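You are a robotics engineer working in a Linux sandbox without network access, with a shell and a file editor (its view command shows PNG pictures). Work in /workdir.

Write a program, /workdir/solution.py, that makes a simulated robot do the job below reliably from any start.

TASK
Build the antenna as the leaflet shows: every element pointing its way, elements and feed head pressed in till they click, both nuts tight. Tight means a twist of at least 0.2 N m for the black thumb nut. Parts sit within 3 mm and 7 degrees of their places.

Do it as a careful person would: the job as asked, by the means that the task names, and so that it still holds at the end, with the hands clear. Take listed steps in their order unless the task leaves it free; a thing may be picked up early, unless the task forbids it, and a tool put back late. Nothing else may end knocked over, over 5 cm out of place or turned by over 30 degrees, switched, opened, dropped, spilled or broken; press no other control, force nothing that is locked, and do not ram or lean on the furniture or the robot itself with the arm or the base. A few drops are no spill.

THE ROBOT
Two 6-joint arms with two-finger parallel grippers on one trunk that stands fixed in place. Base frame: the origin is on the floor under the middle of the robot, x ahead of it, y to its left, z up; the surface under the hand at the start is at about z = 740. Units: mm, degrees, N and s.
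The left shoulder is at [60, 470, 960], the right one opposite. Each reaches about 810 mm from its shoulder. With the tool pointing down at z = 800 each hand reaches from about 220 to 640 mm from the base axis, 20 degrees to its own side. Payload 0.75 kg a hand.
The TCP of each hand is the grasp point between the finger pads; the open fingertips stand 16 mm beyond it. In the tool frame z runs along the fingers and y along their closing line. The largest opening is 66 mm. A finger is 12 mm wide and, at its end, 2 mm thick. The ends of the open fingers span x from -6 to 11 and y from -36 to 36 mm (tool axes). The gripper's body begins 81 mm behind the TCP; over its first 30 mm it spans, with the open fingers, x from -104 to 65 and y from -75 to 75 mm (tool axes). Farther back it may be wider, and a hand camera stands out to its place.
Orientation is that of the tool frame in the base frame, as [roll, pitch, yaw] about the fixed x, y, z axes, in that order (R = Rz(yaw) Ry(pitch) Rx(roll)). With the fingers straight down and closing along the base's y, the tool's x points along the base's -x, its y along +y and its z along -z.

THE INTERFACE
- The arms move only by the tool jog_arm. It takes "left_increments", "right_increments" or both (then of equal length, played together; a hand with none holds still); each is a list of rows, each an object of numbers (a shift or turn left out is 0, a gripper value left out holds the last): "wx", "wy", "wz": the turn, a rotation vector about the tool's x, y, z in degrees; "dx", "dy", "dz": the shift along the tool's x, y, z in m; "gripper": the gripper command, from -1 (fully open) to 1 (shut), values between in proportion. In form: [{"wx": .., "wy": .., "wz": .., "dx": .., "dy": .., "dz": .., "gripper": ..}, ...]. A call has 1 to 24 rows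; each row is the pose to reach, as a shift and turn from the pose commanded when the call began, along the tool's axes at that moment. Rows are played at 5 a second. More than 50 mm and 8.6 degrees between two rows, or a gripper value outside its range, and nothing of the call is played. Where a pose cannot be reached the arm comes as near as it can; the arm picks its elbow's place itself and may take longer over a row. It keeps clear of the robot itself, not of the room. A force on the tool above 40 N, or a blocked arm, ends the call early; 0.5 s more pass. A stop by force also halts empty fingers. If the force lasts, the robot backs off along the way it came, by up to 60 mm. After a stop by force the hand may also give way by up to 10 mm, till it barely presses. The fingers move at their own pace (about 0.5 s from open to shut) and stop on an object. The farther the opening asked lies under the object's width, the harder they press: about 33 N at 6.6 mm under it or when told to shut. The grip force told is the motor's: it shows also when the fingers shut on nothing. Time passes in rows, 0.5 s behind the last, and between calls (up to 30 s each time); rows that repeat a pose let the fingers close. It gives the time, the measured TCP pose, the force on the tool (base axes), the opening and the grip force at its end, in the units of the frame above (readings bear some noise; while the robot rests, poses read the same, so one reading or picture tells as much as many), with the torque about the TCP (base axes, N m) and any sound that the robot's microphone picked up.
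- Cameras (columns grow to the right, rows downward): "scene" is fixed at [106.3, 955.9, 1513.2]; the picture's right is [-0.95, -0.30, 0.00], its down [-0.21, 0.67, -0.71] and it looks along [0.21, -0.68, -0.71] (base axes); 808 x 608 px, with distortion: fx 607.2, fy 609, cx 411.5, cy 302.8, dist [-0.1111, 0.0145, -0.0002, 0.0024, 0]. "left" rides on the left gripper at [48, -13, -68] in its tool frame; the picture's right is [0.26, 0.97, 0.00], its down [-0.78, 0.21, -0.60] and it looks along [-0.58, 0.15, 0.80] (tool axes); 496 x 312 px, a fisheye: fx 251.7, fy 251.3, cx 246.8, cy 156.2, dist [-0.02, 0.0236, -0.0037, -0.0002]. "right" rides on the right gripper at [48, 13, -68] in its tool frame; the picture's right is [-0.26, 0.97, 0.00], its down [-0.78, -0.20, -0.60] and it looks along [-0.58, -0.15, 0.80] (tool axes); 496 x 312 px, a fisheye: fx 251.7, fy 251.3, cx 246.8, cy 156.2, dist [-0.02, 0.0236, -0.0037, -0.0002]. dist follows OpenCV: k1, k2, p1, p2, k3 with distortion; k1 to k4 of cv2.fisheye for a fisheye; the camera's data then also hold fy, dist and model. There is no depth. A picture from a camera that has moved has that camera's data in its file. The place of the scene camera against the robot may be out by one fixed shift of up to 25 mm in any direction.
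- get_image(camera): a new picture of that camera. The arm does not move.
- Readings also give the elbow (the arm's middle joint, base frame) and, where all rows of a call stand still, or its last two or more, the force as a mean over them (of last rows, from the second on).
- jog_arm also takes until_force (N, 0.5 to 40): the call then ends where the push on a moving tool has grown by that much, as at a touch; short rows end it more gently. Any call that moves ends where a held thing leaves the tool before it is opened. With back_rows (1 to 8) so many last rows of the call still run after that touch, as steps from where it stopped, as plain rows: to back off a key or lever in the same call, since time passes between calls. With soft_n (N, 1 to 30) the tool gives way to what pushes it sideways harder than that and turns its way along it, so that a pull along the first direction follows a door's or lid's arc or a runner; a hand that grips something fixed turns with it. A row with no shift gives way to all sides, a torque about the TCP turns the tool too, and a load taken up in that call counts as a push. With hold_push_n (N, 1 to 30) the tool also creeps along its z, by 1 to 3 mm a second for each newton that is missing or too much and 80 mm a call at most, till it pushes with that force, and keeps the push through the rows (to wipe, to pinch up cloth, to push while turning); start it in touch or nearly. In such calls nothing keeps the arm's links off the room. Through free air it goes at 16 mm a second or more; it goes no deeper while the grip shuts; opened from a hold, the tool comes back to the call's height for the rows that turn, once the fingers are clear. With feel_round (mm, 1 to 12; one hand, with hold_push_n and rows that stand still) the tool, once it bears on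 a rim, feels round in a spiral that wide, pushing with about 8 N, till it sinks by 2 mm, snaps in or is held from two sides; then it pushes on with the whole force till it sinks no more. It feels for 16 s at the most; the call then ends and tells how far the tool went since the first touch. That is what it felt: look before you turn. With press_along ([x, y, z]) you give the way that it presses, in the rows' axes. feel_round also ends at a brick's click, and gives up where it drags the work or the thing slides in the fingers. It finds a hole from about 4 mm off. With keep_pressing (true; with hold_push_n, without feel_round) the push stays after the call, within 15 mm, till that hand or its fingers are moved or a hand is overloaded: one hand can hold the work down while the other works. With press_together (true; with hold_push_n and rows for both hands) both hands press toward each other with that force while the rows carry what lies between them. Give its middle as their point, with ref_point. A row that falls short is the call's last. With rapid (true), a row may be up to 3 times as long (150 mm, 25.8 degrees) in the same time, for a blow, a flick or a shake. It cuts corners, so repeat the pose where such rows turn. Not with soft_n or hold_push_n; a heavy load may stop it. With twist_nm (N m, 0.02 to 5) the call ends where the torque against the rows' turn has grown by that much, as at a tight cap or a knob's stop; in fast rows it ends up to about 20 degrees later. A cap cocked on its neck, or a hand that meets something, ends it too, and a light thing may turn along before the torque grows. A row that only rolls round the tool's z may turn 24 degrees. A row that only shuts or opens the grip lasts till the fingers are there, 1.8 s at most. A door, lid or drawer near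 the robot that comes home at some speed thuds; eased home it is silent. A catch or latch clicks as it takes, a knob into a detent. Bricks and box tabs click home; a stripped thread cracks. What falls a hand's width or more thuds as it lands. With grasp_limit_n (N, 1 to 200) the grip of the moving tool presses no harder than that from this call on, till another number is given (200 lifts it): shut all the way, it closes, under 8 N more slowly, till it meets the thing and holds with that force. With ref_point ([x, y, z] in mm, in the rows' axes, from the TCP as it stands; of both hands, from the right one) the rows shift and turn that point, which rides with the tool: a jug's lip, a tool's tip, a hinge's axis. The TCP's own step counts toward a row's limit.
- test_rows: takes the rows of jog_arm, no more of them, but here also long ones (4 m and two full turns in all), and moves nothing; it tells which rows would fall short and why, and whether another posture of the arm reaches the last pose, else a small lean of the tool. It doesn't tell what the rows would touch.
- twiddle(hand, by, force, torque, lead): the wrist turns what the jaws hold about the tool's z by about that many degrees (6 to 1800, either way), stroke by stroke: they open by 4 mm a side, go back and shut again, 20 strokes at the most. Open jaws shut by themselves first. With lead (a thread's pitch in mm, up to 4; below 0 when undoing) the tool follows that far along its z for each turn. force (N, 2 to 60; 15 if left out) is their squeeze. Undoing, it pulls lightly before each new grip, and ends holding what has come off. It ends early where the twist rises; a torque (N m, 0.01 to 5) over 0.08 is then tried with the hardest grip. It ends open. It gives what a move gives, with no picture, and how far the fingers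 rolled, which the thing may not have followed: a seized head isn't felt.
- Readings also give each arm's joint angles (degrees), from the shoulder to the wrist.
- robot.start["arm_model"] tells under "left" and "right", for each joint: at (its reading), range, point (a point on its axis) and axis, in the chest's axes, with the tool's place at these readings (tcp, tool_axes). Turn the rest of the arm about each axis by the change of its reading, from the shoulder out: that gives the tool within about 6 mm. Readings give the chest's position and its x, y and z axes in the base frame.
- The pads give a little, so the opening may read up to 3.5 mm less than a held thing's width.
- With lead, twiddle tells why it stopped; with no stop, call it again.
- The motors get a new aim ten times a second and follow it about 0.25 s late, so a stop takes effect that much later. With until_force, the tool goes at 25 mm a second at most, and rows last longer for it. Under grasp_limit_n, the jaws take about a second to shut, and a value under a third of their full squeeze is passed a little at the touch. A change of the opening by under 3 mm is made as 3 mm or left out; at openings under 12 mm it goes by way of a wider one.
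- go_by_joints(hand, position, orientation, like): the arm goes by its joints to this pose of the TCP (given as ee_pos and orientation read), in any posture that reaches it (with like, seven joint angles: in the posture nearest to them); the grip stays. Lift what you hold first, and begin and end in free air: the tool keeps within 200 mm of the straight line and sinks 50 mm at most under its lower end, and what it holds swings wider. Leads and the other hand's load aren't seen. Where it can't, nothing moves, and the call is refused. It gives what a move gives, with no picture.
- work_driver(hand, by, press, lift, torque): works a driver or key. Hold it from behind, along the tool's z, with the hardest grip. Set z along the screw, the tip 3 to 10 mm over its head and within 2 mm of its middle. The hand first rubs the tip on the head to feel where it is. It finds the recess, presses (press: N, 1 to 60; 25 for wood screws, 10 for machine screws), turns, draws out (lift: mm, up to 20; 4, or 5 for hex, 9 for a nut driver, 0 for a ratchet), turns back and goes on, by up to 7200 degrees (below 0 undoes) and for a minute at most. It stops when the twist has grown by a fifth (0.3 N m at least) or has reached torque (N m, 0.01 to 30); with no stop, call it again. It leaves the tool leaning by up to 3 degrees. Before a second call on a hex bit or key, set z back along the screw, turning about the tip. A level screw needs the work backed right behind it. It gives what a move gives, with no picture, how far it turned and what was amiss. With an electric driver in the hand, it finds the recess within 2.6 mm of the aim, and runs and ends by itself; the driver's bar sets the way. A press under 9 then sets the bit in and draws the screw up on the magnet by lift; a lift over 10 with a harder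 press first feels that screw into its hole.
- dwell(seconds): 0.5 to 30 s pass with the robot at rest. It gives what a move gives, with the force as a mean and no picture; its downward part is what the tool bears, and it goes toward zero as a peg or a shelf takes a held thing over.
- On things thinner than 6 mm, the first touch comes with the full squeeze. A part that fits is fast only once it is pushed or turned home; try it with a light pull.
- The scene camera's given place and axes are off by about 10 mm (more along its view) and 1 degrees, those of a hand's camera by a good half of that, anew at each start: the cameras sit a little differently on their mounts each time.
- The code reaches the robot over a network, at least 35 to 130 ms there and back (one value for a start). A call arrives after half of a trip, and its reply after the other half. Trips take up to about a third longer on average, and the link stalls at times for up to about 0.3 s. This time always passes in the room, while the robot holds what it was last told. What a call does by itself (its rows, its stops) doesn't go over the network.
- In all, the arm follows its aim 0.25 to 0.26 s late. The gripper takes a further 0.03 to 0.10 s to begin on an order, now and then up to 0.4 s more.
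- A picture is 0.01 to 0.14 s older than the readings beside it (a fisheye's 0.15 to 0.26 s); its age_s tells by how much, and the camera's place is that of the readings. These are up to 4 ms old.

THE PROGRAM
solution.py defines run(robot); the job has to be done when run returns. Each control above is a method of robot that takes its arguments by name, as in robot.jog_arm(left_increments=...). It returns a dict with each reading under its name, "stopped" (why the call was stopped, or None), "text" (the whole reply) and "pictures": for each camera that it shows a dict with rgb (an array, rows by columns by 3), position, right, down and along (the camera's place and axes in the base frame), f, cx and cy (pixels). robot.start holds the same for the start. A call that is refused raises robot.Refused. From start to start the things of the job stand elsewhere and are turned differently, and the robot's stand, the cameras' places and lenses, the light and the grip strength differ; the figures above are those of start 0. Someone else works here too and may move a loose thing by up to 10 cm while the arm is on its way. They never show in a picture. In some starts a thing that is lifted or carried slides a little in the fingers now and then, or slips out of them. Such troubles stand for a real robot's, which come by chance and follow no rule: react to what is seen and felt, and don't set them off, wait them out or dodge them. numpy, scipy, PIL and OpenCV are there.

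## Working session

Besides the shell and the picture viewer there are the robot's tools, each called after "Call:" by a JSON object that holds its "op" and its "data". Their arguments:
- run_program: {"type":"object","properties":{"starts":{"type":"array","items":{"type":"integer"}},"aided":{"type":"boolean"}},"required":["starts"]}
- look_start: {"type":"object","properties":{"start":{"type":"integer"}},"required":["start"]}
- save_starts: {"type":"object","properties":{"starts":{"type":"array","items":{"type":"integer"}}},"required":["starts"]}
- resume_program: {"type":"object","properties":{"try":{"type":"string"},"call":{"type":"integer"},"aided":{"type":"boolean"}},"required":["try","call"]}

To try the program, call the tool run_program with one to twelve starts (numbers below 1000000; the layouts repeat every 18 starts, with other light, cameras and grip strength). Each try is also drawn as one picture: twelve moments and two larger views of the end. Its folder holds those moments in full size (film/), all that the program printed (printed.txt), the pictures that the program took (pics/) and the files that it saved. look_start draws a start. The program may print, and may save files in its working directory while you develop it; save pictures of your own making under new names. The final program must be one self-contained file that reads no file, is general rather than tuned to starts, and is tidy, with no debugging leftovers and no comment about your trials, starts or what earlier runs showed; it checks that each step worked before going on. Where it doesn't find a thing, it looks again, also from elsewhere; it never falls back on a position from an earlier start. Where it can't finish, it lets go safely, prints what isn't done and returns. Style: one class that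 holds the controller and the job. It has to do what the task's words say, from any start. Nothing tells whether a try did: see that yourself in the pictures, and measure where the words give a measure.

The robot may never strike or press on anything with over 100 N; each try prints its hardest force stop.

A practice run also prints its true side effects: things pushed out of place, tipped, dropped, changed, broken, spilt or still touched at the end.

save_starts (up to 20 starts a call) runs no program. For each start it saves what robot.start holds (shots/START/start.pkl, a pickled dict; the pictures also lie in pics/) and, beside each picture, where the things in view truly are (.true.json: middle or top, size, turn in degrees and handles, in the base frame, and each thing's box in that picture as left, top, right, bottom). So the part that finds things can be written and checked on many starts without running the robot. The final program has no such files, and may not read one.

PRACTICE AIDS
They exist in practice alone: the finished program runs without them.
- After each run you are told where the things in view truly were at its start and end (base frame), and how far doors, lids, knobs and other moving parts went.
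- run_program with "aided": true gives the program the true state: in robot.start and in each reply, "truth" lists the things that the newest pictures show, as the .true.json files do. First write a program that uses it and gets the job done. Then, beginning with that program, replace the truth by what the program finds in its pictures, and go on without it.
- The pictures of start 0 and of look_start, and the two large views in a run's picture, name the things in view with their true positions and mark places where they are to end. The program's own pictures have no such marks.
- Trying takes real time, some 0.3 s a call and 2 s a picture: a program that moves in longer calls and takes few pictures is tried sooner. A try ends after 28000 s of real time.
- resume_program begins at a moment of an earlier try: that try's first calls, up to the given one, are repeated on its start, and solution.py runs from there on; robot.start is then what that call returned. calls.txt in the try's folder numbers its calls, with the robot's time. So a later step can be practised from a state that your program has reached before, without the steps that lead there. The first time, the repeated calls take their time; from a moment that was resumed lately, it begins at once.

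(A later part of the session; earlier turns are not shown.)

```bash
cd /workdir; cat src/k_skill.py src/l_job.py
```

```text
    # ------------------------------------------------------------ handling parts

    def grip(self, arm, thing, grasp):
        """Shuts the fingers and checks that they have the part. The pads set it straight but for their own plane."""
        off = to_step(inv(thing.pose @ grasp['pose']) @ arm.pose)
        grasp['pose'] = grasp['pose'] @ to_pose(off * [1, 0, 1, 0, 1, 0])
        self.set_fingers(arm, SHUT)
        if not grasp['width'] - 4.5 < arm.opening < grasp['width'] + 3.5:
            self.set_fingers(arm, max(arm.opening, grasp['width']) + GAPE)
            self.line(arm, arm.pose @ move(z=-STANDOFF))
            raise RuntimeError(f'the {arm.name} hand missed the {thing.paint} {thing.kind}')
        arm.load, arm.grasp, arm.misses, arm.examined = thing, grasp, 0, False

    def release(self, arm):
        """Opens the fingers a little and draws the hand back."""
        arm.load = None
        self.set_fingers(arm, arm.grasp['width'] + GAPE)
        self.line(arm, arm.pose @ move(z=-STANDOFF))

    def check_load(self, arm):
        if arm.load and arm.opening < arm.grasp['width'] - 4.8 - .2 * max(0, arm.grasp['width'] - 8):
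            thing, arm.load = arm.load, None
            self.lose(thing)
            raise RuntimeError(f'the {thing.paint} {thing.kind} slipped out of the {arm.name} hand')

    def close_in(self, arm, thing, grasp):
        """Brings the open fingers round a part."""
        goal = thing.pose @ grasp['pose']
        self.line(arm, goal @ move(z=-20), grasp['width'] + GAPE)
        self.settle(arm, goal @ move(z=-20), [1.5, 1.5, 2.5, 1.5, 1.5, 1.5])
        self.line(arm, goal @ move(z=-1), pace=6)
        self.settle(arm, goal, [1, 1, .7, 1.5, 1.5, 1.5])

    def lift_out(self, arm):
        """Raises what the hand holds: out of a hole or off a stud, then from under what is above it.
        The long boom may have to be swung round before it can be drawn out."""
        thing, points, start = arm.load, self.surroundings(arm, hands=False), arm.pose
        free = next((up for up in range(0, 80, 4) if clearance(thing.shape, move(z=up) @ thing.pose, points, 0) > -2), 0)
        along = unit(thing.pose[:3, np.ptp(thing.shape.corners, axis=0).argmax()] * [1, 1, 0] + 1e-6)
        draws = [(0, course) for course in [*apply(turn('z', np.arange(0, 360, 30)), along), -start[:3, 2]]]
        draws += itertools.product(range(-64, 65, 8), (along, -along) * (thing.kind == 'upper boom'))
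        ways = [[move(z=free + STANDOFF) @ start]]
        for up, length, (swing, course) in itertools.product((7, 16, 30), (25, 50, 90, 140, 200, 240, 290), draws):
            raised = move(z=free + up) @ start
            swung = placed(turn('z', swing) @ raised, raised[:3, 3])
            drawn = move(*apply(turn('z', swing), length * course)) @ swung
            ways.append([raised, *[swung] * (swing != 0), drawn, move(z=STANDOFF) @ drawn])
        costs = np.array([gap(start, way[-1])[0] / 60 + strain(arm.side, np.array(way), arm.opening).max() / 3 for way in ways])

        def trouble(index):
            corners, cost = [move(z=free) @ start, *ways[index], move(z=60) @ ways[index][-1]], 0.
            for a, b in list(zip(corners, corners[1:]))[::-1]:
                for pose in between(a, b, np.linspace(1, 0, int(np.dot(gap(a, b), (1, 3)) / 7) + 1, False)):
                    needed = min(6, np.dot(gap(corners[0], pose), (1, 3)) / 4 - 4)
                    lack = max(0, needed - self.room(arm, pose, points))
                    cost += lack ** 2 / 20
                    if lack > 7:
                        return 80
            return cost
        for pose in ways[cheapest(costs, trouble, len(ways))[1] or 0]:
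            self.line(arm, pose, pace=8)
        self.check_load(arm)

    def pick(self, arm, thing, grasp, stance):
        """Picks a part up, unless it turns out to lie otherwise than was thought."""
        self.tried, like = (thing, grasp), thing.pose @ stance['pose']
        middle = (like[:3, 3] + apply(thing.pose, thing.shape.middle if thing.kind == 'upper boom' else (0, 0, 0))) / 2
        views = self.look_at([arm], middle, 190, like @ turn('x', 20 * arm.side), thing)
        if views and not self.confirm(thing, views):
            return
        pose = thing.pose @ stance['pose'] @ move(z=-STANDOFF)
        wide = min(self.room(arm, pose, self.surroundings(arm), OPEN), body_room(arm.side, pose[None], OPEN)[0] - 15) > 8
        self.park(self.other(arm))
        self.travel(arm, pose, OPEN if wide else stance['width'] + GAPE)
        if self.confirm(thing, views + [self.look(arm)]):
            self.close_in(arm, thing, stance)
            self.grip(arm, thing, grasp)
            self.lift_out(arm)
            if stance['width'] > grasp['width']:
                self.examine(arm)

    def hand_over(self, giver, grasp):
        """Passes a part to the other hand, unless it turns out to sit otherwise than was thought."""
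        thing, taker, self.tried = giver.load, self.other(giver), (giver.load, grasp)
        pose = self.meeting(giver, thing, giver.grasp, grasp, self.surroundings(giver, hands=False))[1]
        if gap(pose, thing.pose)[0] > 3 or gap(pose, thing.pose)[1] > 3:
            self.park(taker)
            self.travel(giver, pose @ giver.grasp['pose'])
            self.check_load(giver)
        self.travel(taker, thing.pose @ grasp['pose'] @ move(z=-STANDOFF), min(OPEN, grasp['width'] + 35))
        if self.measure_load(giver, self.look(taker)):
            self.close_in(taker, thing, grasp)
            self.grip(taker, thing, grasp)
            self.release(giver)
            self.park(giver)
            self.check_load(taker)

    def fetch(self, thing, goals, mounting=True):
        """Gets a part into a hand that can set it at one of the goals. Gives that arm and that goal."""
        self.empty_hands(thing)
        for _ in range(12):
            if thing.pose is None:
                self.search(thing)
            route, holder = self.route(thing, goals, mounting), self.holder(thing)
            if not route.holds:
                if not (mounting and self.relocate(thing, lambda: self.route(thing, goals).cost)):
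                    break
            elif not holder:
                self.pick(route.holds[0][0], thing, route.holds[0][1], route.stance)
            elif len(route.holds) > 1:
                self.hand_over(holder, route.holds[1][1])
            else:
                return holder, route.goal
        raise RuntimeError(f'the {thing.paint} {thing.kind} cannot be brought to its place')

    def free_places(self, thing):
        """Poses in which a part may be laid on the bench; first those that are handy and need little tilting."""
        holder, ways = self.holder(thing), thing.resting
        if holder:
            ways = np.concatenate([ways, [np.eye(4), placed(DOWN @ inv(holder.grasp['pose']), 0)]])
        x, y, yaw = (axis.ravel() for axis in np.meshgrid(np.arange(-215, 120, 45), np.arange(-600, 300, 50), np.arange(0, 360, 45)))
        spots = self.boom.pose @ move(x, y, FLOOR) @ turn('z', yaw + 22 * (y % 100 > 0))
        poses = (spots[:, None] @ move(*-thing.shape.middle * [1, 1, 0]) @ ways).reshape(-1, 4, 4)
        poses = move(z=-headroom(thing.shape, poses)) @ poses
        poses = poses[self.vacant(apply(poses, thing.shape.corners[::5]), ()).all(1)]
        costs = (norm(apply(poses, thing.shape.middle)[:, :2] - (340, 80), axis=1) + self.dice.uniform(0, 250, len(poses))
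                 + 4 * angle_between(poses[:, 2, :3], thing.pose[2, :3]) * (holder is None))
        points = self.surroundings(self.arms[0], thing, hands=False)
        points = points[points[:, 2] < TABLE + 50]
        return (pose for pose in poses[np.argsort(costs)] if clearance(thing.shape, pose, points, 20) >= 20)

    def relocate(self, thing, prospect=float, bound=HOPELESS):
        """Lays a part down elsewhere, if there is a place for which prospect() gives a cost under a bound."""
        def with_drops(poses):
            return (move(z=np.array([2.5, 7, 14]))[:, None] @ poses).reshape(-1, 4, 4)
        places, options, holder, pose = self.free_places(thing), [], self.holder(thing), thing.pose
        for _ in range(40):
            goals = np.array(list(itertools.islice(places, 8)))
            if len(options) > 3 or not len(goals):
                break
            route = self.route(thing, with_drops(goals), False)
            if route.holds:
                thing.pose = move(z=-headroom(thing.shape, route.goal)) @ route.goal
                if holder:
                    holder.load = None
                cost = prospect()
                options += [(route.cost + cost, thing.pose)] * bool(cost < bound)
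                thing.pose = pose
                if holder:
                    holder.load = thing
        if options:
            self.lay_down(*self.fetch(thing, with_drops(min(options, key=lambda option: option[0])[1]), False))
        return bool(options)

    def empty_hands(self, apart=None):
        for arm in self.arms:
            if arm.load and arm.load is not apart and not self.relocate(arm.load):
                raise RuntimeError(f'the {arm.name} hand finds no place to lay its part down')

    def lay_down(self, arm, goal):
        pose = goal @ arm.grasp['pose']
        self.park(self.other(arm))
        self.travel(arm, move(z=25) @ pose)
        self.check_load(arm)
        self.line(arm, move(z=2) @ pose, pace=6)
        self.settle(arm, pose, [4, 4, .8, 2, 2, 3])
        thing = arm.load
        self.release(arm)
        thing.pose = move(z=-headroom(thing.shape, thing.pose)) @ thing.pose

    # ------------------------------------------------------------ mounting parts

    def aim(self, arm, step, twist, height, tolerances=(.5, .5, 2.2, 1.2, 1.2, 1.2)):
        """Holds a part at a height above its place. twist: which of its like ways round it is to take.
        Gives the pose that the part is to have, as the hand's camera sees it."""
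        thing = arm.load
        foot = (0, thing.shape.middle[1], thing.shape.corners[:, 2].min())
        self.park(self.other(arm))
        self.travel(arm, move(z=height + 14) @ step.base.pose @ step.place @ twist @ arm.grasp['pose'])
        for above in (height + 4, height):
            self.check_load(arm)
            view = self.look(arm)
            if not self.measure_load(arm, view):
                raise RuntimeError(f'the {thing.paint} {thing.kind} has shifted in the {arm.name} hand')
            site = self.site(view, step)
            pose = move(z=above) @ site @ twist @ arm.grasp['pose']
            self.line(arm, pose, pace=5)
            self.settle(arm, pose, tolerances, apply(inv(twist @ arm.grasp['pose']), foot))
        return site

    def feel_in(self, arm, force):
        """Lowers a part with a force, feeling round for its hole or its stud."""
        down = -arm.tool[2, :3]
        self.line(arm, move(z=-1) @ arm.pose)
        if not self.jog(arm, np.zeros((5, 6)), hold_push_n=force, press_along=down.tolist(), feel_round=3)['stopped']:
            self.jog(arm, np.outer((2, 4, 6, 8), np.r_[down, 0, 0, 0]), until_force=.5)     # a stop sets the command back
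        arm.lead = SAG

    def press(self, arm, forces):
        """Presses straight down with one force after the other, until something is heard to snap in."""
        for last, force in zip((3, *forces), forces):
            if self.snapped or self.bear(arm, arm.joints, np.linspace(last, force, 4)[[1, 2, 3, 3]], until_force=38):
                break
        self.bear(arm, arm.joints, [-1])

    @staticmethod
    def offset(site, thing):
        """How far a part is beside a place, and how far above it."""
        x, y, z = apply(inv(site) @ thing.pose, thing.shape.middle) - thing.shape.middle
        return np.hypot(x, y), z

    def give_up_try(self, arm, trouble):
        self.check_load(arm)
        arm.misses += 1
        self.lift_out(arm)
        self.examine(arm)
        raise RuntimeError(f'the {arm.load.paint} {arm.load.kind} {trouble}')

    def plug_in(self, arm, step, twist):
        """Presses an element or the feed head into its square hole until it snaps."""
        thing = arm.load
        height = HOVER - thing.shape.corners[:, 2].min() - step.place[2, 3]
        site = self.aim(arm, step, twist, height)
        self.snapped = False
        self.feel_in(arm, 12)
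        beside, above = self.offset(site, thing)
        if beside < 3.5 and above < height - 6:
            self.press(arm, (16, 26))
        if not self.snapped and (beside > 3.5 or not -6 < self.offset(site, thing)[1] < 6):
            self.give_up_try(arm, 'did not go into its hole')
        self.release(arm)
        thing.pose = site @ twist
        if not self.snapped:
            self.thumb(arm, thing)
        step.home = self.snapped
        if not step.home:
            raise RuntimeError(f'the {thing.paint} {thing.kind} did not snap in')

    def thumb(self, arm, thing):
        """Presses on the top of a part with the shut fingers, which hold more than their grip on it does."""
        pose = thing.pose @ arm.grasp['pose']
        corner = np.clip(-20 * pose[2, 0], -4.5, 4.5)       # where a leaning fingertip touches
        pose = placed(pose, apply(thing.pose, (0, 0, thing.shape.corners[:, 2].max()))) @ move(-corner)
        self.line(arm, move(z=12) @ pose, SHUT)
        self.settle(arm, move(z=8) @ pose, [.7, .7, 2, 2, 2, 3])
        self.line(arm, move(z=1) @ pose, pace=4)
        self.press(arm, (8, 16, 26, 33, 36))
        self.line(arm, move(z=10) @ pose, pace=6)
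        self.line(arm, arm.pose @ move(z=-STANDOFF), arm.grasp['width'] + GAPE)

    @staticmethod
    def over_stud(step, thing):
        """The height above its place at which a part just clears the stud."""
        return BOOM_TOP + STUD_TOP + HOVER - thing.shape.corners[:, 2].min() - (step.base.pose @ step.place)[2, 3]

    def slip_on(self, arm, step, twist):
        """Lowers a spacer or a nut over its stud, or the upper boom over both."""
        thing = arm.load
        height = self.over_stud(step, thing)
        site = self.aim(arm, step, twist, height, (.5, .5, 2, .4, 1, .15) if thing.kind == 'upper boom' else (.5, .5, 2.2, 1.2, 1.2, 3))
        for _ in range(4):
            self.feel_in(arm, 9)
            beside, above = self.offset(site, thing)
            if beside > 4.5 or above < step.proud - 4:
                break
            if above < step.proud + 2.5:
                return self.release(arm)
            self.line(arm, move(z=above + 1.5) @ site @ twist @ arm.grasp['pose'])
        self.give_up_try(arm, 'did not go on')

    def stroke(self, seat):
        """The arm that can turn a nut farthest in one stroke, and the poses of its hand along that stroke, a row apart.
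        Upright, the hand turns about the wrist's axis; where that is out of reach, it leans and swings round the nut."""
        options = []
        for arm, tilt in itertools.product(self.arms, range(-32, 33, 8)):
            poses = (seat @ turn('z', -np.arange(0, 540, 7.5)) @ move(z=3 + abs(tilt) / 15) @ DOWN
                     @ turn('y', tilt) @ move(0 if tilt else TIP[0, 3], 0, 5))
            joints = solve_joints(arm.side, poses @ inv(TIP))
            for first, count in itertools.product(range(48), range(7, 24, 2)):
                some = joints[first:first + count]
                if leeway(some).min() > 3 and abs(np.diff(some, axis=0)).max() < 20:
                    cost = abs(tilt) / 4 - count + 2 * crowding(leeway(some).min(), 3, 15)
                    options.append((cost, arm, poses[first:first + count]))
        if not options:
            raise RuntimeError('neither hand can turn the nut')
        return min(options, key=lambda option: option[0])[1:]

    def wring(self, arm, path, idle):
        """Turns a seated nut on in small steps, to well beyond the twist that is asked for. Tells whether it got tight.
        idle: the twist that is read while the nut runs freely."""
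        twists = [0.]
        while len(twists) < 13 and twists[-1] < 1.5 * TIGHT:
            self.follow(arm, (arm.joints + (path[1] - path[0]) / 3)[None])
            twists.append(self.reply[arm.name + '_moment'][2] - idle)
        return max(twists) > 1.1 * TIGHT

    def tighten(self, step):
        """Screws a nut down stroke by stroke, bearing lightly on it, until it is seen to be down and felt to be tight."""
        nut, seat = step.thing, step.base.pose @ step.place
        arm, poses = self.stroke(seat)
        path, idling, seated, tight = solve_joints(arm.side, poses @ inv(TIP)), [], False, False
        self.park(self.other(arm))
        self.travel(arm, poses[0] @ move(z=-STANDOFF), NUT_WIDTH + 20)
        self.line(arm, poses[0])
        for _ in range(int(THREAD * 60 / len(poses)) + 8):
            self.settle(arm, poses[0], [1.2, 1.2, 2, 2, 2, 5])
            self.set_fingers(arm, SHUT)
            gone = arm.opening < NUT_WIDTH - 5
            if seated:
                seated, tight = False, self.wring(arm, path, np.median(idling or [.06]))
            elif not gone:
                seated = self.bear(arm, path[1:] - path[0] + arm.joints, [4], twist_nm=.15)
                idling += [self.reply[arm.name + '_moment'][2]] * (not seated)
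            self.set_fingers(arm, NUT_WIDTH + 20)
            self.follow(arm, path[gap(poses, arm.pose)[1].argmin()::-1])
            if tight:
                nut.pose = fit([self.look(arm)], nut.shape, seat, [1, 1, 3, 1, 1, 1], self.screens(nut), (6, 4, 2, 1.5)).pose
                tight = self.offset(seat, nut)[1] < 1.6
            if tight or gone:
                break
        self.line(arm, arm.pose @ move(z=-STANDOFF))
        if gone:
            nut.loose = True
            self.lose(nut)
        if gone or not tight:
            raise RuntimeError('the nut has come off its stud' if gone else 'the nut is not tight')

    # ------------------------------------------------------------ the job

    def leaflet_steps(self):
        """What goes where, in the leaflet's order. The rods point to either side in turn, the upper ones against the lower."""
        def add(kind, paint, base, place, skill):
            part = next(thing for thing in self.things if (thing.kind, thing.paint) == (kind, paint)
                        and all(step.part is not thing for step in steps))
            steps.append(Record(number=len(steps), kind=kind, paint=paint, base=base, place=place, skill=skill, part=part,
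                                thing=None, begun=False, home=skill == 'slip_on', done=False, proud=THREAD * (kind == 'nut')))
            return part

        def add_elements(base, first):
            for index, (colour, place) in enumerate(zip(COLOURS, SOCKETS)):
                add('element', colour, base, move(0, -place, 8) @ turn('z', first + 180 * index), 'plug_in')

        steps = []
        add_elements(self.boom, 0)
        add('spacer', 'brass', self.boom, move(0, 0, 10), 'slip_on')
        add('spacer', 'white', self.boom, move(0, -FAR_STUD, 10), 'slip_on')
        upper = add('upper boom', 'many', self.boom, move(0, 0, 40), 'slip_on')
        for stud in (0, FAR_STUD):
            add('nut', 'black', upper, move(0, -stud, NUT_HEIGHT / 2), 'slip_on')
        add_elements(upper, 180)
        add('feed head', 'white', upper, move(0, -FEED_SOCKET, 11), 'plug_in')
        return steps

    def foresee(self, step, whole=True):
        """What it will cost to mount a step's part, or just to pick it up, once the steps before are done."""
        thing, poses = step.part, [thing.pose for thing in self.things]
        if thing.pose is None:
            return HOPELESS
        for earlier in self.steps[:step.number]:
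            earlier.part.pose = earlier.base.pose @ earlier.place
        cost = self.route(thing, step.base.pose @ step.place @ thing.same).cost if whole else self.reach_cost(thing)
        for other, pose in zip(self.things, poses):
            other.pose = pose
        return cost

    def allot(self):
        """Of two like parts, gives the earlier step the one that would be harder to get at later on."""
        for early, late in itertools.combinations(self.steps, 2):
            if (early.kind, early.paint) == (late.kind, late.paint):
                costs = []
                for _ in range(2):
                    costs.append(sum(min(self.foresee(step), 45) for step in (early, late)))
                    early.part, late.part = late.part, early.part
                if costs[1] < costs[0]:
                    early.part, late.part = late.part, early.part

    def make_way(self, step):
        """Lays a step's part elsewhere if the growing antenna would bar the way to it."""
        thing = step.part
        if thing.pose is None:
            self.search(thing)
        if self.holder(thing) or self.foresee(step, False) > self.reach_cost(thing) + 2.5:
            self.relocate(thing, lambda: self.foresee(step), HOPELESS if self.holder(thing) else self.foresee(step) - 2)

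    def choose(self, step):
        """The part for a step: the one in hand, else one whose place is known, for choice the one allotted to it."""
        things = [thing for thing in self.things if thing.loose and (thing.kind, thing.paint) == (step.kind, step.paint)]
        return min(things, key=lambda thing: (not self.holder(thing), thing.pose is None, thing is not step.part))

    @staticmethod
    def target(step):
        """Where a step's part is to be when the hand lets go of it."""
        return move(z=step.proud) @ step.base.pose @ step.place

    def mount(self, step):
        """Sets a step's part in its place, unless an earlier try has left it there, and looks whether it is there."""
        thing, goal, step.begun, views = self.choose(step), step.base.pose @ step.place, True, []
        if thing.pose is None:
            self.search(thing)
        far, turned = gap(self.target(step) @ thing.same, thing.pose)
        if self.holder(thing) or not step.home or not ((far < 3.5) & (turned < 14)).any():
            arm, twisted = self.fetch(thing, goal @ thing.same)
            getattr(self, step.skill)(arm, step, inv(goal) @ twisted)
            views.append(self.look(arm))
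        self.inspect(thing, self.target(step), views)
        thing.loose, step.thing = False, thing

    def carry_out(self, step):
        if step.thing is None or step.thing.loose:
            self.mount(step)
        if step.kind == 'nut':
            self.tighten(step)
        step.done = True

    def inspect(self, thing, goal, views):
        """Checks by sight that a part sits at its place; from more sides if the views at hand leave doubt."""
        for yaw in (0, 70, -70):
            if yaw or not views:
                views = views + self.look_at(self.arms, apply(goal, thing.shape.middle), 200, turn('z', yaw) @ DOWN, thing)
            result = fit(views, thing.shape, goal, [1, 1, 1, 1, 1, 1], self.screens(thing), (4, 2, 1.5))
            if result.count > 12 and result.score > (.45 if yaw else .55):
                thing.pose = result.pose if thing.kind == 'upper boom' else goal
                return
        self.lose(thing)
        raise RuntimeError(f'the {thing.paint} {thing.kind} is not at its place')

    def recover(self):
        """Draws both hands clear after a mishap, and sees to it that the next try goes another way."""
        if self.tried:
            (thing, grasp), self.tried = self.tried, None
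            far, turned = gap(thing.grasps['pose'], grasp['pose'])
            thing.grasps['cost'] += 3 * ((far < 12) & (turned < 25))
        for arm in self.arms:
            self.manage(self.check_load, arm)
        for arm in sorted(self.arms, key=lambda arm: arm.load is not None):
            if not arm.parked and self.room(arm, arm.pose, self.surroundings(arm)) < 10:
                if arm.load:
                    self.manage(self.lift_out, arm)
                else:
                    self.manage(self.line, arm, arm.pose @ move(z=-STANDOFF), min(OPEN, arm.opening + 4))

    @staticmethod
    def manage(action, *arguments):
        """Tells whether an action went well; if not, prints why."""
        try:
            action(*arguments)
            return True
        except (RuntimeError, ValueError) as trouble:
            print(trouble)
            return False

    def attempt(self, action, *arguments, tries=12):
        for _ in range(tries):
            if self.manage(action, *arguments):
                return True
            self.recover()
        return False

    def stand_down(self):
        """Lays down what a hand still holds, and takes both hands away."""
        self.attempt(self.empty_hands, tries=3)
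        for arm in self.arms:
            self.attempt(self.park, arm, tries=3)

    def build(self):
        if self.attempt(self.survey, tries=2):
            self.allot()
            for step in self.steps:
                self.attempt(self.make_way, step, tries=3)
            for step in self.steps:
                if not self.attempt(self.carry_out, step):
                    break
        self.stand_down()
        undone = [f'{step.paint} {step.kind}' for step in self.steps if not step.done]
        print('Not done: ' + ', '.join(undone) if undone else 'The antenna is built.')


def run(robot):
    Antenna(robot).build()
```

```bash
cd /workdir; cat src/i_look.py
```

```text
    # ------------------------------------------------------------ looking

    def screens(self, *apart):
        """The known things, as what may hide others."""
        return [(thing.shape, thing.pose, .5) for thing in self.things if thing.pose is not None and thing not in apart]

    def pose_view(self, view):
        """Gives a view its camera's place and its finger mask, by the present calibration."""
        arm = self.arms[view.side < 0]
        view.pose = grip_pose(arm.side, view.readings, arm.errors) @ to_pose(arm.errors[9:]) @ arm.mount
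        if arm.gain is not None:
            if view.opening not in arm.masks:
                arm.masks[view.opening] = finger_mask(view, arm.mount, view.opening)
            view.gain, view.mask = arm.gain, arm.masks[view.opening]
        return view

    def look(self, arm):
        self.read(self.robot.dwell(seconds=.5))
        view = make_view(self.robot.get_image(camera=arm.name)['pictures'][arm.name])
        view.side, view.readings, view.opening = arm.side, arm.readings, round(arm.opening)
        return self.pose_view(view)

    def vantage(self, arm, target, reach, like, *apart):
        """A pose of the hand, turned much as like is, from which its camera sees a point at that reach; and its cost."""
        yaw, pitch, roll, stretch = (axis.ravel() for axis in np.meshgrid(
            (0, -20, 20, -45, 45, -90, 90, -135, 135, 180), (0, -15, 15, -30, 30), (0, -15, 15, -30, 30), (1, 1.25, 1.6)))
        aims = apply(arm.mount, np.outer(reach * stretch, unit(np.array([0, -.3, 1]))))
        poses = move(*target) @ turn('y', pitch) @ turn('x', roll) @ turn('z', yaw) @ placed(like, 0) @ move(*-aims.T)
        costs = abs(yaw) / 40 + np.hypot(pitch, roll) / 15 + 8 * (stretch - 1) + strain(arm.side, poses)
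        points = self.surroundings(arm, hands=False)
        screens = [(shape, inv(pose)) for shape, pose, _ in self.screens(arm.load, *apart)]

        def trouble(index):
            eye = apply(poses[index], arm.mount[:3, 3])
            hidden = any(entry(shape, apply(local, eye), apply(local, [target]))[0] < .93 for shape, local in screens)
            return crowding(self.room(arm, poses[index], points), 14, 16) + 3 * hidden
        cost, index = cheapest(costs, trouble, 150)
        return cost, None if index is None else poses[index]

    def look_at(self, arms, target, reach, like, *apart):
        """A view of a point by whichever of the arms has the best one, in a list that is empty if none has any."""
        options = [(*self.vantage(arm, target, reach, like, *apart), arm) for arm in arms]
        _, pose, arm = min(options, key=lambda option: option[0] + 3 * (option[2].load is not None) + option[2].parked)
        if pose is None:
            return []
        self.park(self.other(arm))
        self.travel(arm, pose, None if arm.load else OPEN)
        return [self.look(arm)]

    def sight_boom(self, view):
        """Finds the lower boom in a view and takes that into the calibration."""
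        arm, boom = self.arms[view.side < 0], self.boom
        reach = 40 if not arm.sightings else 24 if len(arm.sightings) < 4 else 12
        swing = slide(self.pose_view(view), boom.shape, boom.pose, reach)[1]
        result = fit([view], boom.shape, view.pose @ swing @ inv(view.pose) @ boom.pose, [10, 10, 10, 3, 3, 3],
                     reaches=(7, 5, 3, 2, 1.5))
        if result.score > .45 and result.count > 110:
            root = np.linalg.cholesky(result.knowledge + 1e-6 * np.eye(6)).T
            arm.sightings.append((view.readings, inv(view.pose) @ result.pose, root))
            boom.pose = calibrate(self.arms, boom.pose)

    def seat_camera(self, arm, views):
        """Finds how a camera sits on its hand, from what stays the same in its views: the open fingers."""
        still = Record(**vars(views[0]))
        still.image, still.gain = (np.median([getattr(view, name) for view in views], 0).astype(np.float32)
                                   for name in ('image', 'gain'))
        still.pose = arm.mount
        mount, score = find_mount(still, arm.opening)
        if score > .6:
            arm.mount, arm.gain, arm.masks = mount, still.gain, {}
        return score > .6

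    def find_lower_boom(self):
        """Looks along the bench from above until the colour bands of the lower boom show."""
        left, views = self.arms[0], []
        for x, y, yaw in ((380, 200, 0), (380, 330, 0), (360, 80, 0), (420, 460, 0), (480, 260, 20), (300, 260, -20)):
            self.travel(left, move(x, y, TABLE + 250) @ turn('z', yaw) @ DOWN, OPEN)
            views.append(self.look(left))
            pose, bands = max((band_pose([view], BOOM_TOP, lambda poses: (poses[:, 1, 1] > .95) & (poses[:, 0, 3] > 370))
                               for view in views), key=lambda found: found[1])
            if len(views) > 1 and bands > 6:
                self.boom.pose = pose
                return views
        raise RuntimeError('the lower boom is not to be seen')

    def calibrate_arms(self):
        """Shows the lower boom to each hand's camera from several sides, and learns how arms and cameras are off."""
        self.park(self.arms[1])
        views = self.find_lower_boom()
        slants = ((0, 0, 0, 250), (0, 15, 25, 200), (70, 0, -15, 210), (165, 25, 0, 240), (-65, -10, 0, 210), (-15, -30, 0, 200),
                  (0, -10, -30, 200))
        for arm, places in zip(self.arms, ((150, 230, 200, 150, 70, 110, 60), (250, 270, 240, 260, 290, 230, 280))):
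            for attempt in range(3):
                for place, (yaw, pitch, roll, reach) in zip(places, slants):
                    like = turn('y', pitch) @ turn('x', roll * arm.side * -1) @ turn('z', yaw * arm.side + 20 * attempt) @ DOWN
                    views += self.look_at([arm], apply(self.boom.pose, (0, -place, 0)), reach + 25, like)
                own = [view for view in views if view.side == arm.side]
                arm.sightings = []
                if self.seat_camera(arm, own):
                    for view in own:
                        self.sight_boom(view)
                if len(arm.sightings) >= 5:
                    break
            else:
                raise RuntimeError(f'the {arm.name} camera does not make out the lower boom')
        return views

    def stations(self, yaw=0.):
        """Views that cover the bench, one after the other."""
        for row, y in enumerate(np.linspace(BENCH[1][1] - 90, BENCH[1][0] + 90, 7)):
            for x in (-150, 90)[::1 if row % 2 else -1]:
                target = apply(self.boom.pose, (x, y, FLOOR))
                yield from self.look_at(self.arms, target, 320, turn('z', yaw) @ DOWN)

    def find_fixtures(self, views):
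        """Finds the leaflet, the racks, the trays and the like, to keep clear of them."""
        self.add('stand', stand(), 'white', self.boom.pose)
        self.add('base plate', base_plate(), 'black', self.boom.pose)
        screens, area = self.screens(), BENCH + self.boom.pose[:2, 3:]
        board = leaflet()
        plan = plan_view(views, [(area[0, 1] - 160, area[0, 1] + 40), area[1]], TABLE, screens)
        guess = outline_poses(plan, board, np.arange(-15, 15, .5), 1)[0]
        near = nearest_views(views, apply(guess, (20, 0, 30)), [], 6)
        self.add('leaflet', board, 'many', fit(near, board, guess, [8, 8, .1, .1, 10, 2], screens, (8, 5, 3, 2)).pose)
        self.detect(views, [True])
        screens, upper = self.screens(), next(thing for thing in self.things if thing.kind == 'upper boom')
        plans = {height: plan_view(views, area, TABLE + height, screens) for height in (8, 20)}
        for kind, (shape, paint, height, count) in fixtures().items():
            guesses = outline_poses(plans[8 if height < 10 else 20], shape, np.arange(-45, 45, 2.), count + 5)
            if kind == 'rest' and upper.pose is not None:
                guesses += [frame(apply(upper.pose, upper.shape.middle + [0, y, 0]), (0, 0, 1), np.cross(upper.pose[:3, 1], (0, 0, 1)))
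                            for y in range(-60, 61, 8)]
            finds, top = [], shape.cloud[shape.cloud[:, 2] > -.1]
            for guess in guesses:
                near = nearest_views(views, guess[:3, 3], [], 5)
                result = fit(near, shape, placed(guess, (*guess[:2, 3], TABLE + height)), [4, 4, 1, .3, .3, 3], screens)
                shares = paint_share(near, apply(result.pose, top), paint, screens)
                finds += [result] * int(result.score > .3 and (shares > .6).sum() > (shares < .2).sum())
            taken = []
            for result in sorted(finds, key=merit, reverse=True):
                if len(taken) < count and self.vacant(result.pose[:3, 3], taken):
                    taken.append(self.add(kind, shape, paint, result.pose))

    def vacant(self, points, others=None):
        """Which points lie over the bench, before the leaflet and outside some things (all known ones unless told)."""
        flat = points.reshape(-1, 3)
        local = apply(inv(self.boom.pose), flat)[:, :2]
        free = ((local > np.array(BENCH)[:, 0]) & (local < np.array(BENCH)[:, 1])).all(1)
        for thing in self.things:
            if thing.kind == 'leaflet':
                local = apply(inv(thing.pose), flat)
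                free &= (local[:, 0] < 0) | (abs(local[:, 1]) > 220)
            elif thing.pose is not None and free.any() and (others is None or thing in others):
                free[free] = distance(thing.shape, apply(inv(thing.pose), flat[free])) > 3
        return free.reshape(points.shape[:-1])

    def candidates(self, views, thing, highest):
        """Fits of a part at all the places in the views where it might be."""
        def masks(*paints):
            return [(other.shape, other.pose, 1.5) for other in self.things
                    if other.pose is not None and (other.paint in paints or other.kind == 'element')]
        screens = self.screens()
        if thing.kind == 'upper boom':
            pose = band_pose(views, TABLE + 25, lambda poses: self.vacant(apply(poses, thing.shape.middle + [0, 0, 8])),
                             masks('many'))[0]
            near = nearest_views(views, apply(pose, thing.shape.middle), [], 6)
            return [best_fit(near, thing.shape, pose @ thing.alike, [6, 6, 6, 3, 8, 3], screens, 6)]
        points = meeting_points(views, thing.paint, masks('many', thing.paint), self.vacant, highest)
        if thing.paint == 'white':
            points += meeting_points(views, 'bright white', masks('many'), self.vacant, highest)
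            points += [apply(other.pose, (0, 0, 11)) for other in self.things if other.kind == 'holder']
        if thing.last_seen is not None:
            points += [self.target(step)[:3, 3] for step in self.steps if step.begun and not step.done and step.kind == thing.kind]
        return [find_part(views, thing, point, screens) for index, point in enumerate(points)
                if all(norm(point - earlier) > 4 for earlier in points[:index])]

    def missing(self):
        return [thing for thing in self.things if thing.pose is None]

    def detect(self, views, sizes=(True, False), highest=62):
        """Looks in the views for the parts whose places are not known. The large one and the best fits are dealt out first."""
        for large in sizes:
            sorts = {(thing.kind, thing.paint): thing for thing in self.missing() if (thing.kind == 'upper boom') == large}
            finds = [(result, sort) for sort, thing in sorts.items() for result in self.candidates(views, thing, highest)]
            for result, sort in sorted(finds, key=lambda find: -find[0].score * find[0].count / (find[0].count + 10)):
                thing = next((thing for thing in self.missing() if (thing.kind, thing.paint) == sort), None)
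                if thing and result.score > .42 and result.count > 20 and self.vacant(apply(result.pose, (7, 0, 0))):
                    near = nearest_views(views, apply(result.pose, thing.shape.middle), [], 5)
                    screens = screens_before(near, apply(result.pose, thing.shape.cloud), self.screens())
                    thing.pose = self.resting_fit(near, thing, result.pose, screens).pose

    def bedded(self, thing, pose):
        """A part's pose, set down onto what the part lies on if that is near."""
        points = apply(pose, thing.shape.cloud)
        drop = points[:, 2].min() - TABLE
        if thing.kind == 'upper boom' and drop > 4:     # its rest hardly shows under it
            drop -= 8
        for other in self.things:
            if other.kind in ('tray', 'rest', 'rack', 'holder', 'base plate'):
                top = headroom(other.shape, other.pose) + TABLE + np.ptp(other.shape.corners[:, 2])
                over = distance(other.shape, apply(inv(other.pose), points * [1, 1, 0] + [0, 0, top - 2])) < -1
                drop = (points[over, 2] - top).min(initial=drop)
        return move(z=-drop) @ pose if abs(drop) < 6 else pose

    def resting_fit(self, views, thing, rough, screens):
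        """Refines a pose of a part that lies on something: flat on a face, unless the views clearly say otherwise."""
        size, middle = np.ptp(thing.shape.corners, axis=0), apply(rough, thing.shape.middle)
        along = rough[:3, size.argmax()] * (size.max() > 50)
        faces = np.vstack([rough[:3, :3].T, -rough[:3, :3].T])
        swing = np.cross(faces[faces[:, 2].argmax()], unit([0, 0, 1] - along * along[2]))
        flat = placed(to_pose(np.r_[0, 0, 0, unit(swing) * np.degrees(np.arcsin(norm(swing)))]), middle) @ move(*-middle) @ rough
        about = frame(middle, (0, 0, 1), along + [1e-3, 0, 0])
        flat, free = (fit(views, thing.shape, self.bedded(thing, pose), [4, 4, 1, *tilts, 6], screens, (4, 2, 1.5), pose, about)
                      for pose, tilts in ((flat, (.3, 3 if along.any() else .3)), (rough, (4, 4))))
        return clearly_best(flat, free)

    def survey(self):
        views, more = self.calibrate_arms(), list(self.stations())
        for view in more:
            self.sight_boom(view)
        views = [self.pose_view(view) for view in views + more]
        self.read(self.reply)
        if all(thing.kind != 'leaflet' for thing in self.things):
            self.find_fixtures(views)
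        self.detect(views)
        for yaw in (70, -70):
            if self.missing():
                views += self.stations(yaw)
                self.detect(views)

    @staticmethod
    def lose(thing):
        if thing.pose is not None:
            thing.last_seen, thing.pose = apply(thing.pose, thing.shape.middle), None

    def search(self, thing, views=()):
        """Looks for a part: in the views at hand, round the place where it was, and then all over the bench."""
        def more_views():
            for yaw, pitch, roll in ((0, 0, 0), (20, -20, 20), (-60, 10, -20), (170, 15, 10)) * (thing.last_seen is not None):
                like = turn('y', pitch) @ turn('x', roll) @ turn('z', yaw) @ DOWN
                yield self.look_at(self.arms, np.r_[thing.last_seen[:2], TABLE + 20], 300, like)
            for yaw in (0, 70, -70):
                yield list(self.stations(yaw + 30 * thing.vain_searches))
                for other in self.things:
                    if other.loose and other.paint == thing.paint and not self.holder(other):
                        self.lose(other)
        if thing.vain_searches < 2:
            views = list(views)
            for fresh in more_views():
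                views += fresh
                if len(views) > 1:
                    self.detect(views, highest=140)
                if thing.pose is not None:
                    return
        thing.vain_searches += 1
        raise RuntimeError(f'the {thing.paint} {thing.kind} is not to be found')

    def confirm(self, thing, views):
        """Refines the pose of a part on the bench. Tells whether it lies as was thought; if not, it is sought."""
        before = thing.pose
        screens = screens_before(views, apply(before, thing.shape.cloud), self.screens(thing))
        rough = best_fit(views, thing.shape, before @ thing.alike, [3, 3, 3, 5, 5, 5], screens, 6)
        if rough.score < .65 and thing.kind != 'upper boom':
            rough = clearly_best(rough, find_part(views, thing, before[:3, 3], self.screens(thing)))
        result = self.resting_fit(views, thing, rough.pose, screens)
        latest = fit(views[-1:], thing.shape, result.pose, [.5] * 6, screens, (1.5,))
        if result.score < .38 or (latest.count > 15 and latest.score < .25):
            self.lose(thing)
            self.search(thing, views[-1:])
            return False
        thing.pose = result.pose
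        far, turned = gap(before, thing.pose)
        return far < 5 and turned < 12

    def load_screens(self, arm, view):
        return self.screens(arm.load) + [(hand_shape(arm.side, round(arm.opening)), arm.pose, .5)] * (view.side != arm.side)

    def fit_load(self, arm, views, guesses):
        """The best fit, from some guesses, of the part in a hand, as either camera shows it."""
        shape, own = arm.load.shape, views[0].side == arm.side
        spread = [2, .5, 1.2, 1, 3, 1] if own else [2, 1.2, 1.2, 5, 4, .25]
        if own and arm.load.kind == 'element':  # seen from within its plane, the bare rod misleads as to its slope
            shape, spread[4] = Record(**{**vars(shape), 'edges': shape.edges[shape.edges[:, 19] != 2]}), .7
        screens = screens_before(views, apply(guesses, shape.cloud[::9]).reshape(-1, 3), self.load_screens(arm, views[0]))
        return max((fit(views, shape, guess, spread, screens, (8, 5, 3, 2, 1.5), about=arm.pose) for guess in guesses), key=merit)

    @staticmethod
    def seat_load(arm, pose):
        """Takes note of how a part sits in a hand, and of whether that grasp will still do to mount it."""
        thing = arm.load
        thing.pose, arm.grasp['pose'] = pose, inv(pose) @ arm.pose
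        far, turned = gap(thing.grasps['pose'][thing.grasps['firm']], arm.grasp['pose'])
        arm.grasp['firm'] = arm.misses < 2 and ((far < 5.5) & (turned < 14)).any()

    def measure_load(self, arm, view):
        """Finds how a part sits in a hand. Tells whether it sits as was thought; if not, it is examined."""
        result = self.fit_load(arm, [view], arm.load.pose[None])
        astray = max(np.divide(gap(arm.load.pose, result.pose), (3, 5) if view.side == arm.side else (6, 12)))
        if result.score > .55 and astray < 1:
            arm.examined = False
        elif not arm.examined:
            self.examine(arm)
            return False
        if result.score > .35 and astray < 1.6:
            self.seat_load(arm, result.pose)
        return True

    def examine(self, arm):
        """Shows a held part to the other hand's camera, which looks at it from two sides: it may have slid or swung
        between the pads. If it is not made out, it is laid down to be sought."""
        thing, other, views = arm.load, self.other(arm), []
        self.park(other)
        self.travel(arm, move(360, 50 * arm.side, TABLE + 215) @ turn('x', -30 * arm.side) @ DOWN)
        self.check_load(arm)
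        for yaw in (20, -20):
            slant = turn('z', yaw * arm.side) @ turn('x', 50 * arm.side) @ DOWN
            self.travel(other, placed(slant, arm.pose[:3, 3]) @ move(*-apply(other.mount, (0, -50, 190))), OPEN)
            views.append(self.look(other))
        self.park(other)
        self.check_load(arm)
        result = self.fit_load(arm, views, thing.pose @ thing.alike)
        if result.score < .7:
            poses = slipped_poses(views, thing, arm.pose @ move(z=-4), self.load_screens(arm, views[0]))
            result = clearly_best(result, self.fit_load(arm, views, (poses[:, None] @ thing.alike).reshape(-1, 4, 4)))
        poses = result.pose @ inv(thing.alike)
        unrolled = self.fit_load(arm, views, poses[gap(poses, thing.pose)[1].argmin(), None])
        result = unrolled if thing.kind == 'upper boom' else clearly_best(unrolled, result)
        if result.score < .35:
            self.empty_hands()
            self.lose(thing)
            raise RuntimeError(f'the {thing.paint} {thing.kind} did not show in the {arm.name} hand')
        self.seat_load(arm, result.pose)
        arm.examined = True

    def site(self, view, step):
        """Where a step's place on the antenna appears to lie in a view."""
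        base, goal = step.base, step.base.pose @ step.place
        result = fit([view], base.shape, base.pose, [2, 2, 1, .5, .5, .6], self.screens(base), (6, 4, 2, 1.5), about=goal)
        return result.pose @ step.place if result.score > .35 else goal
```

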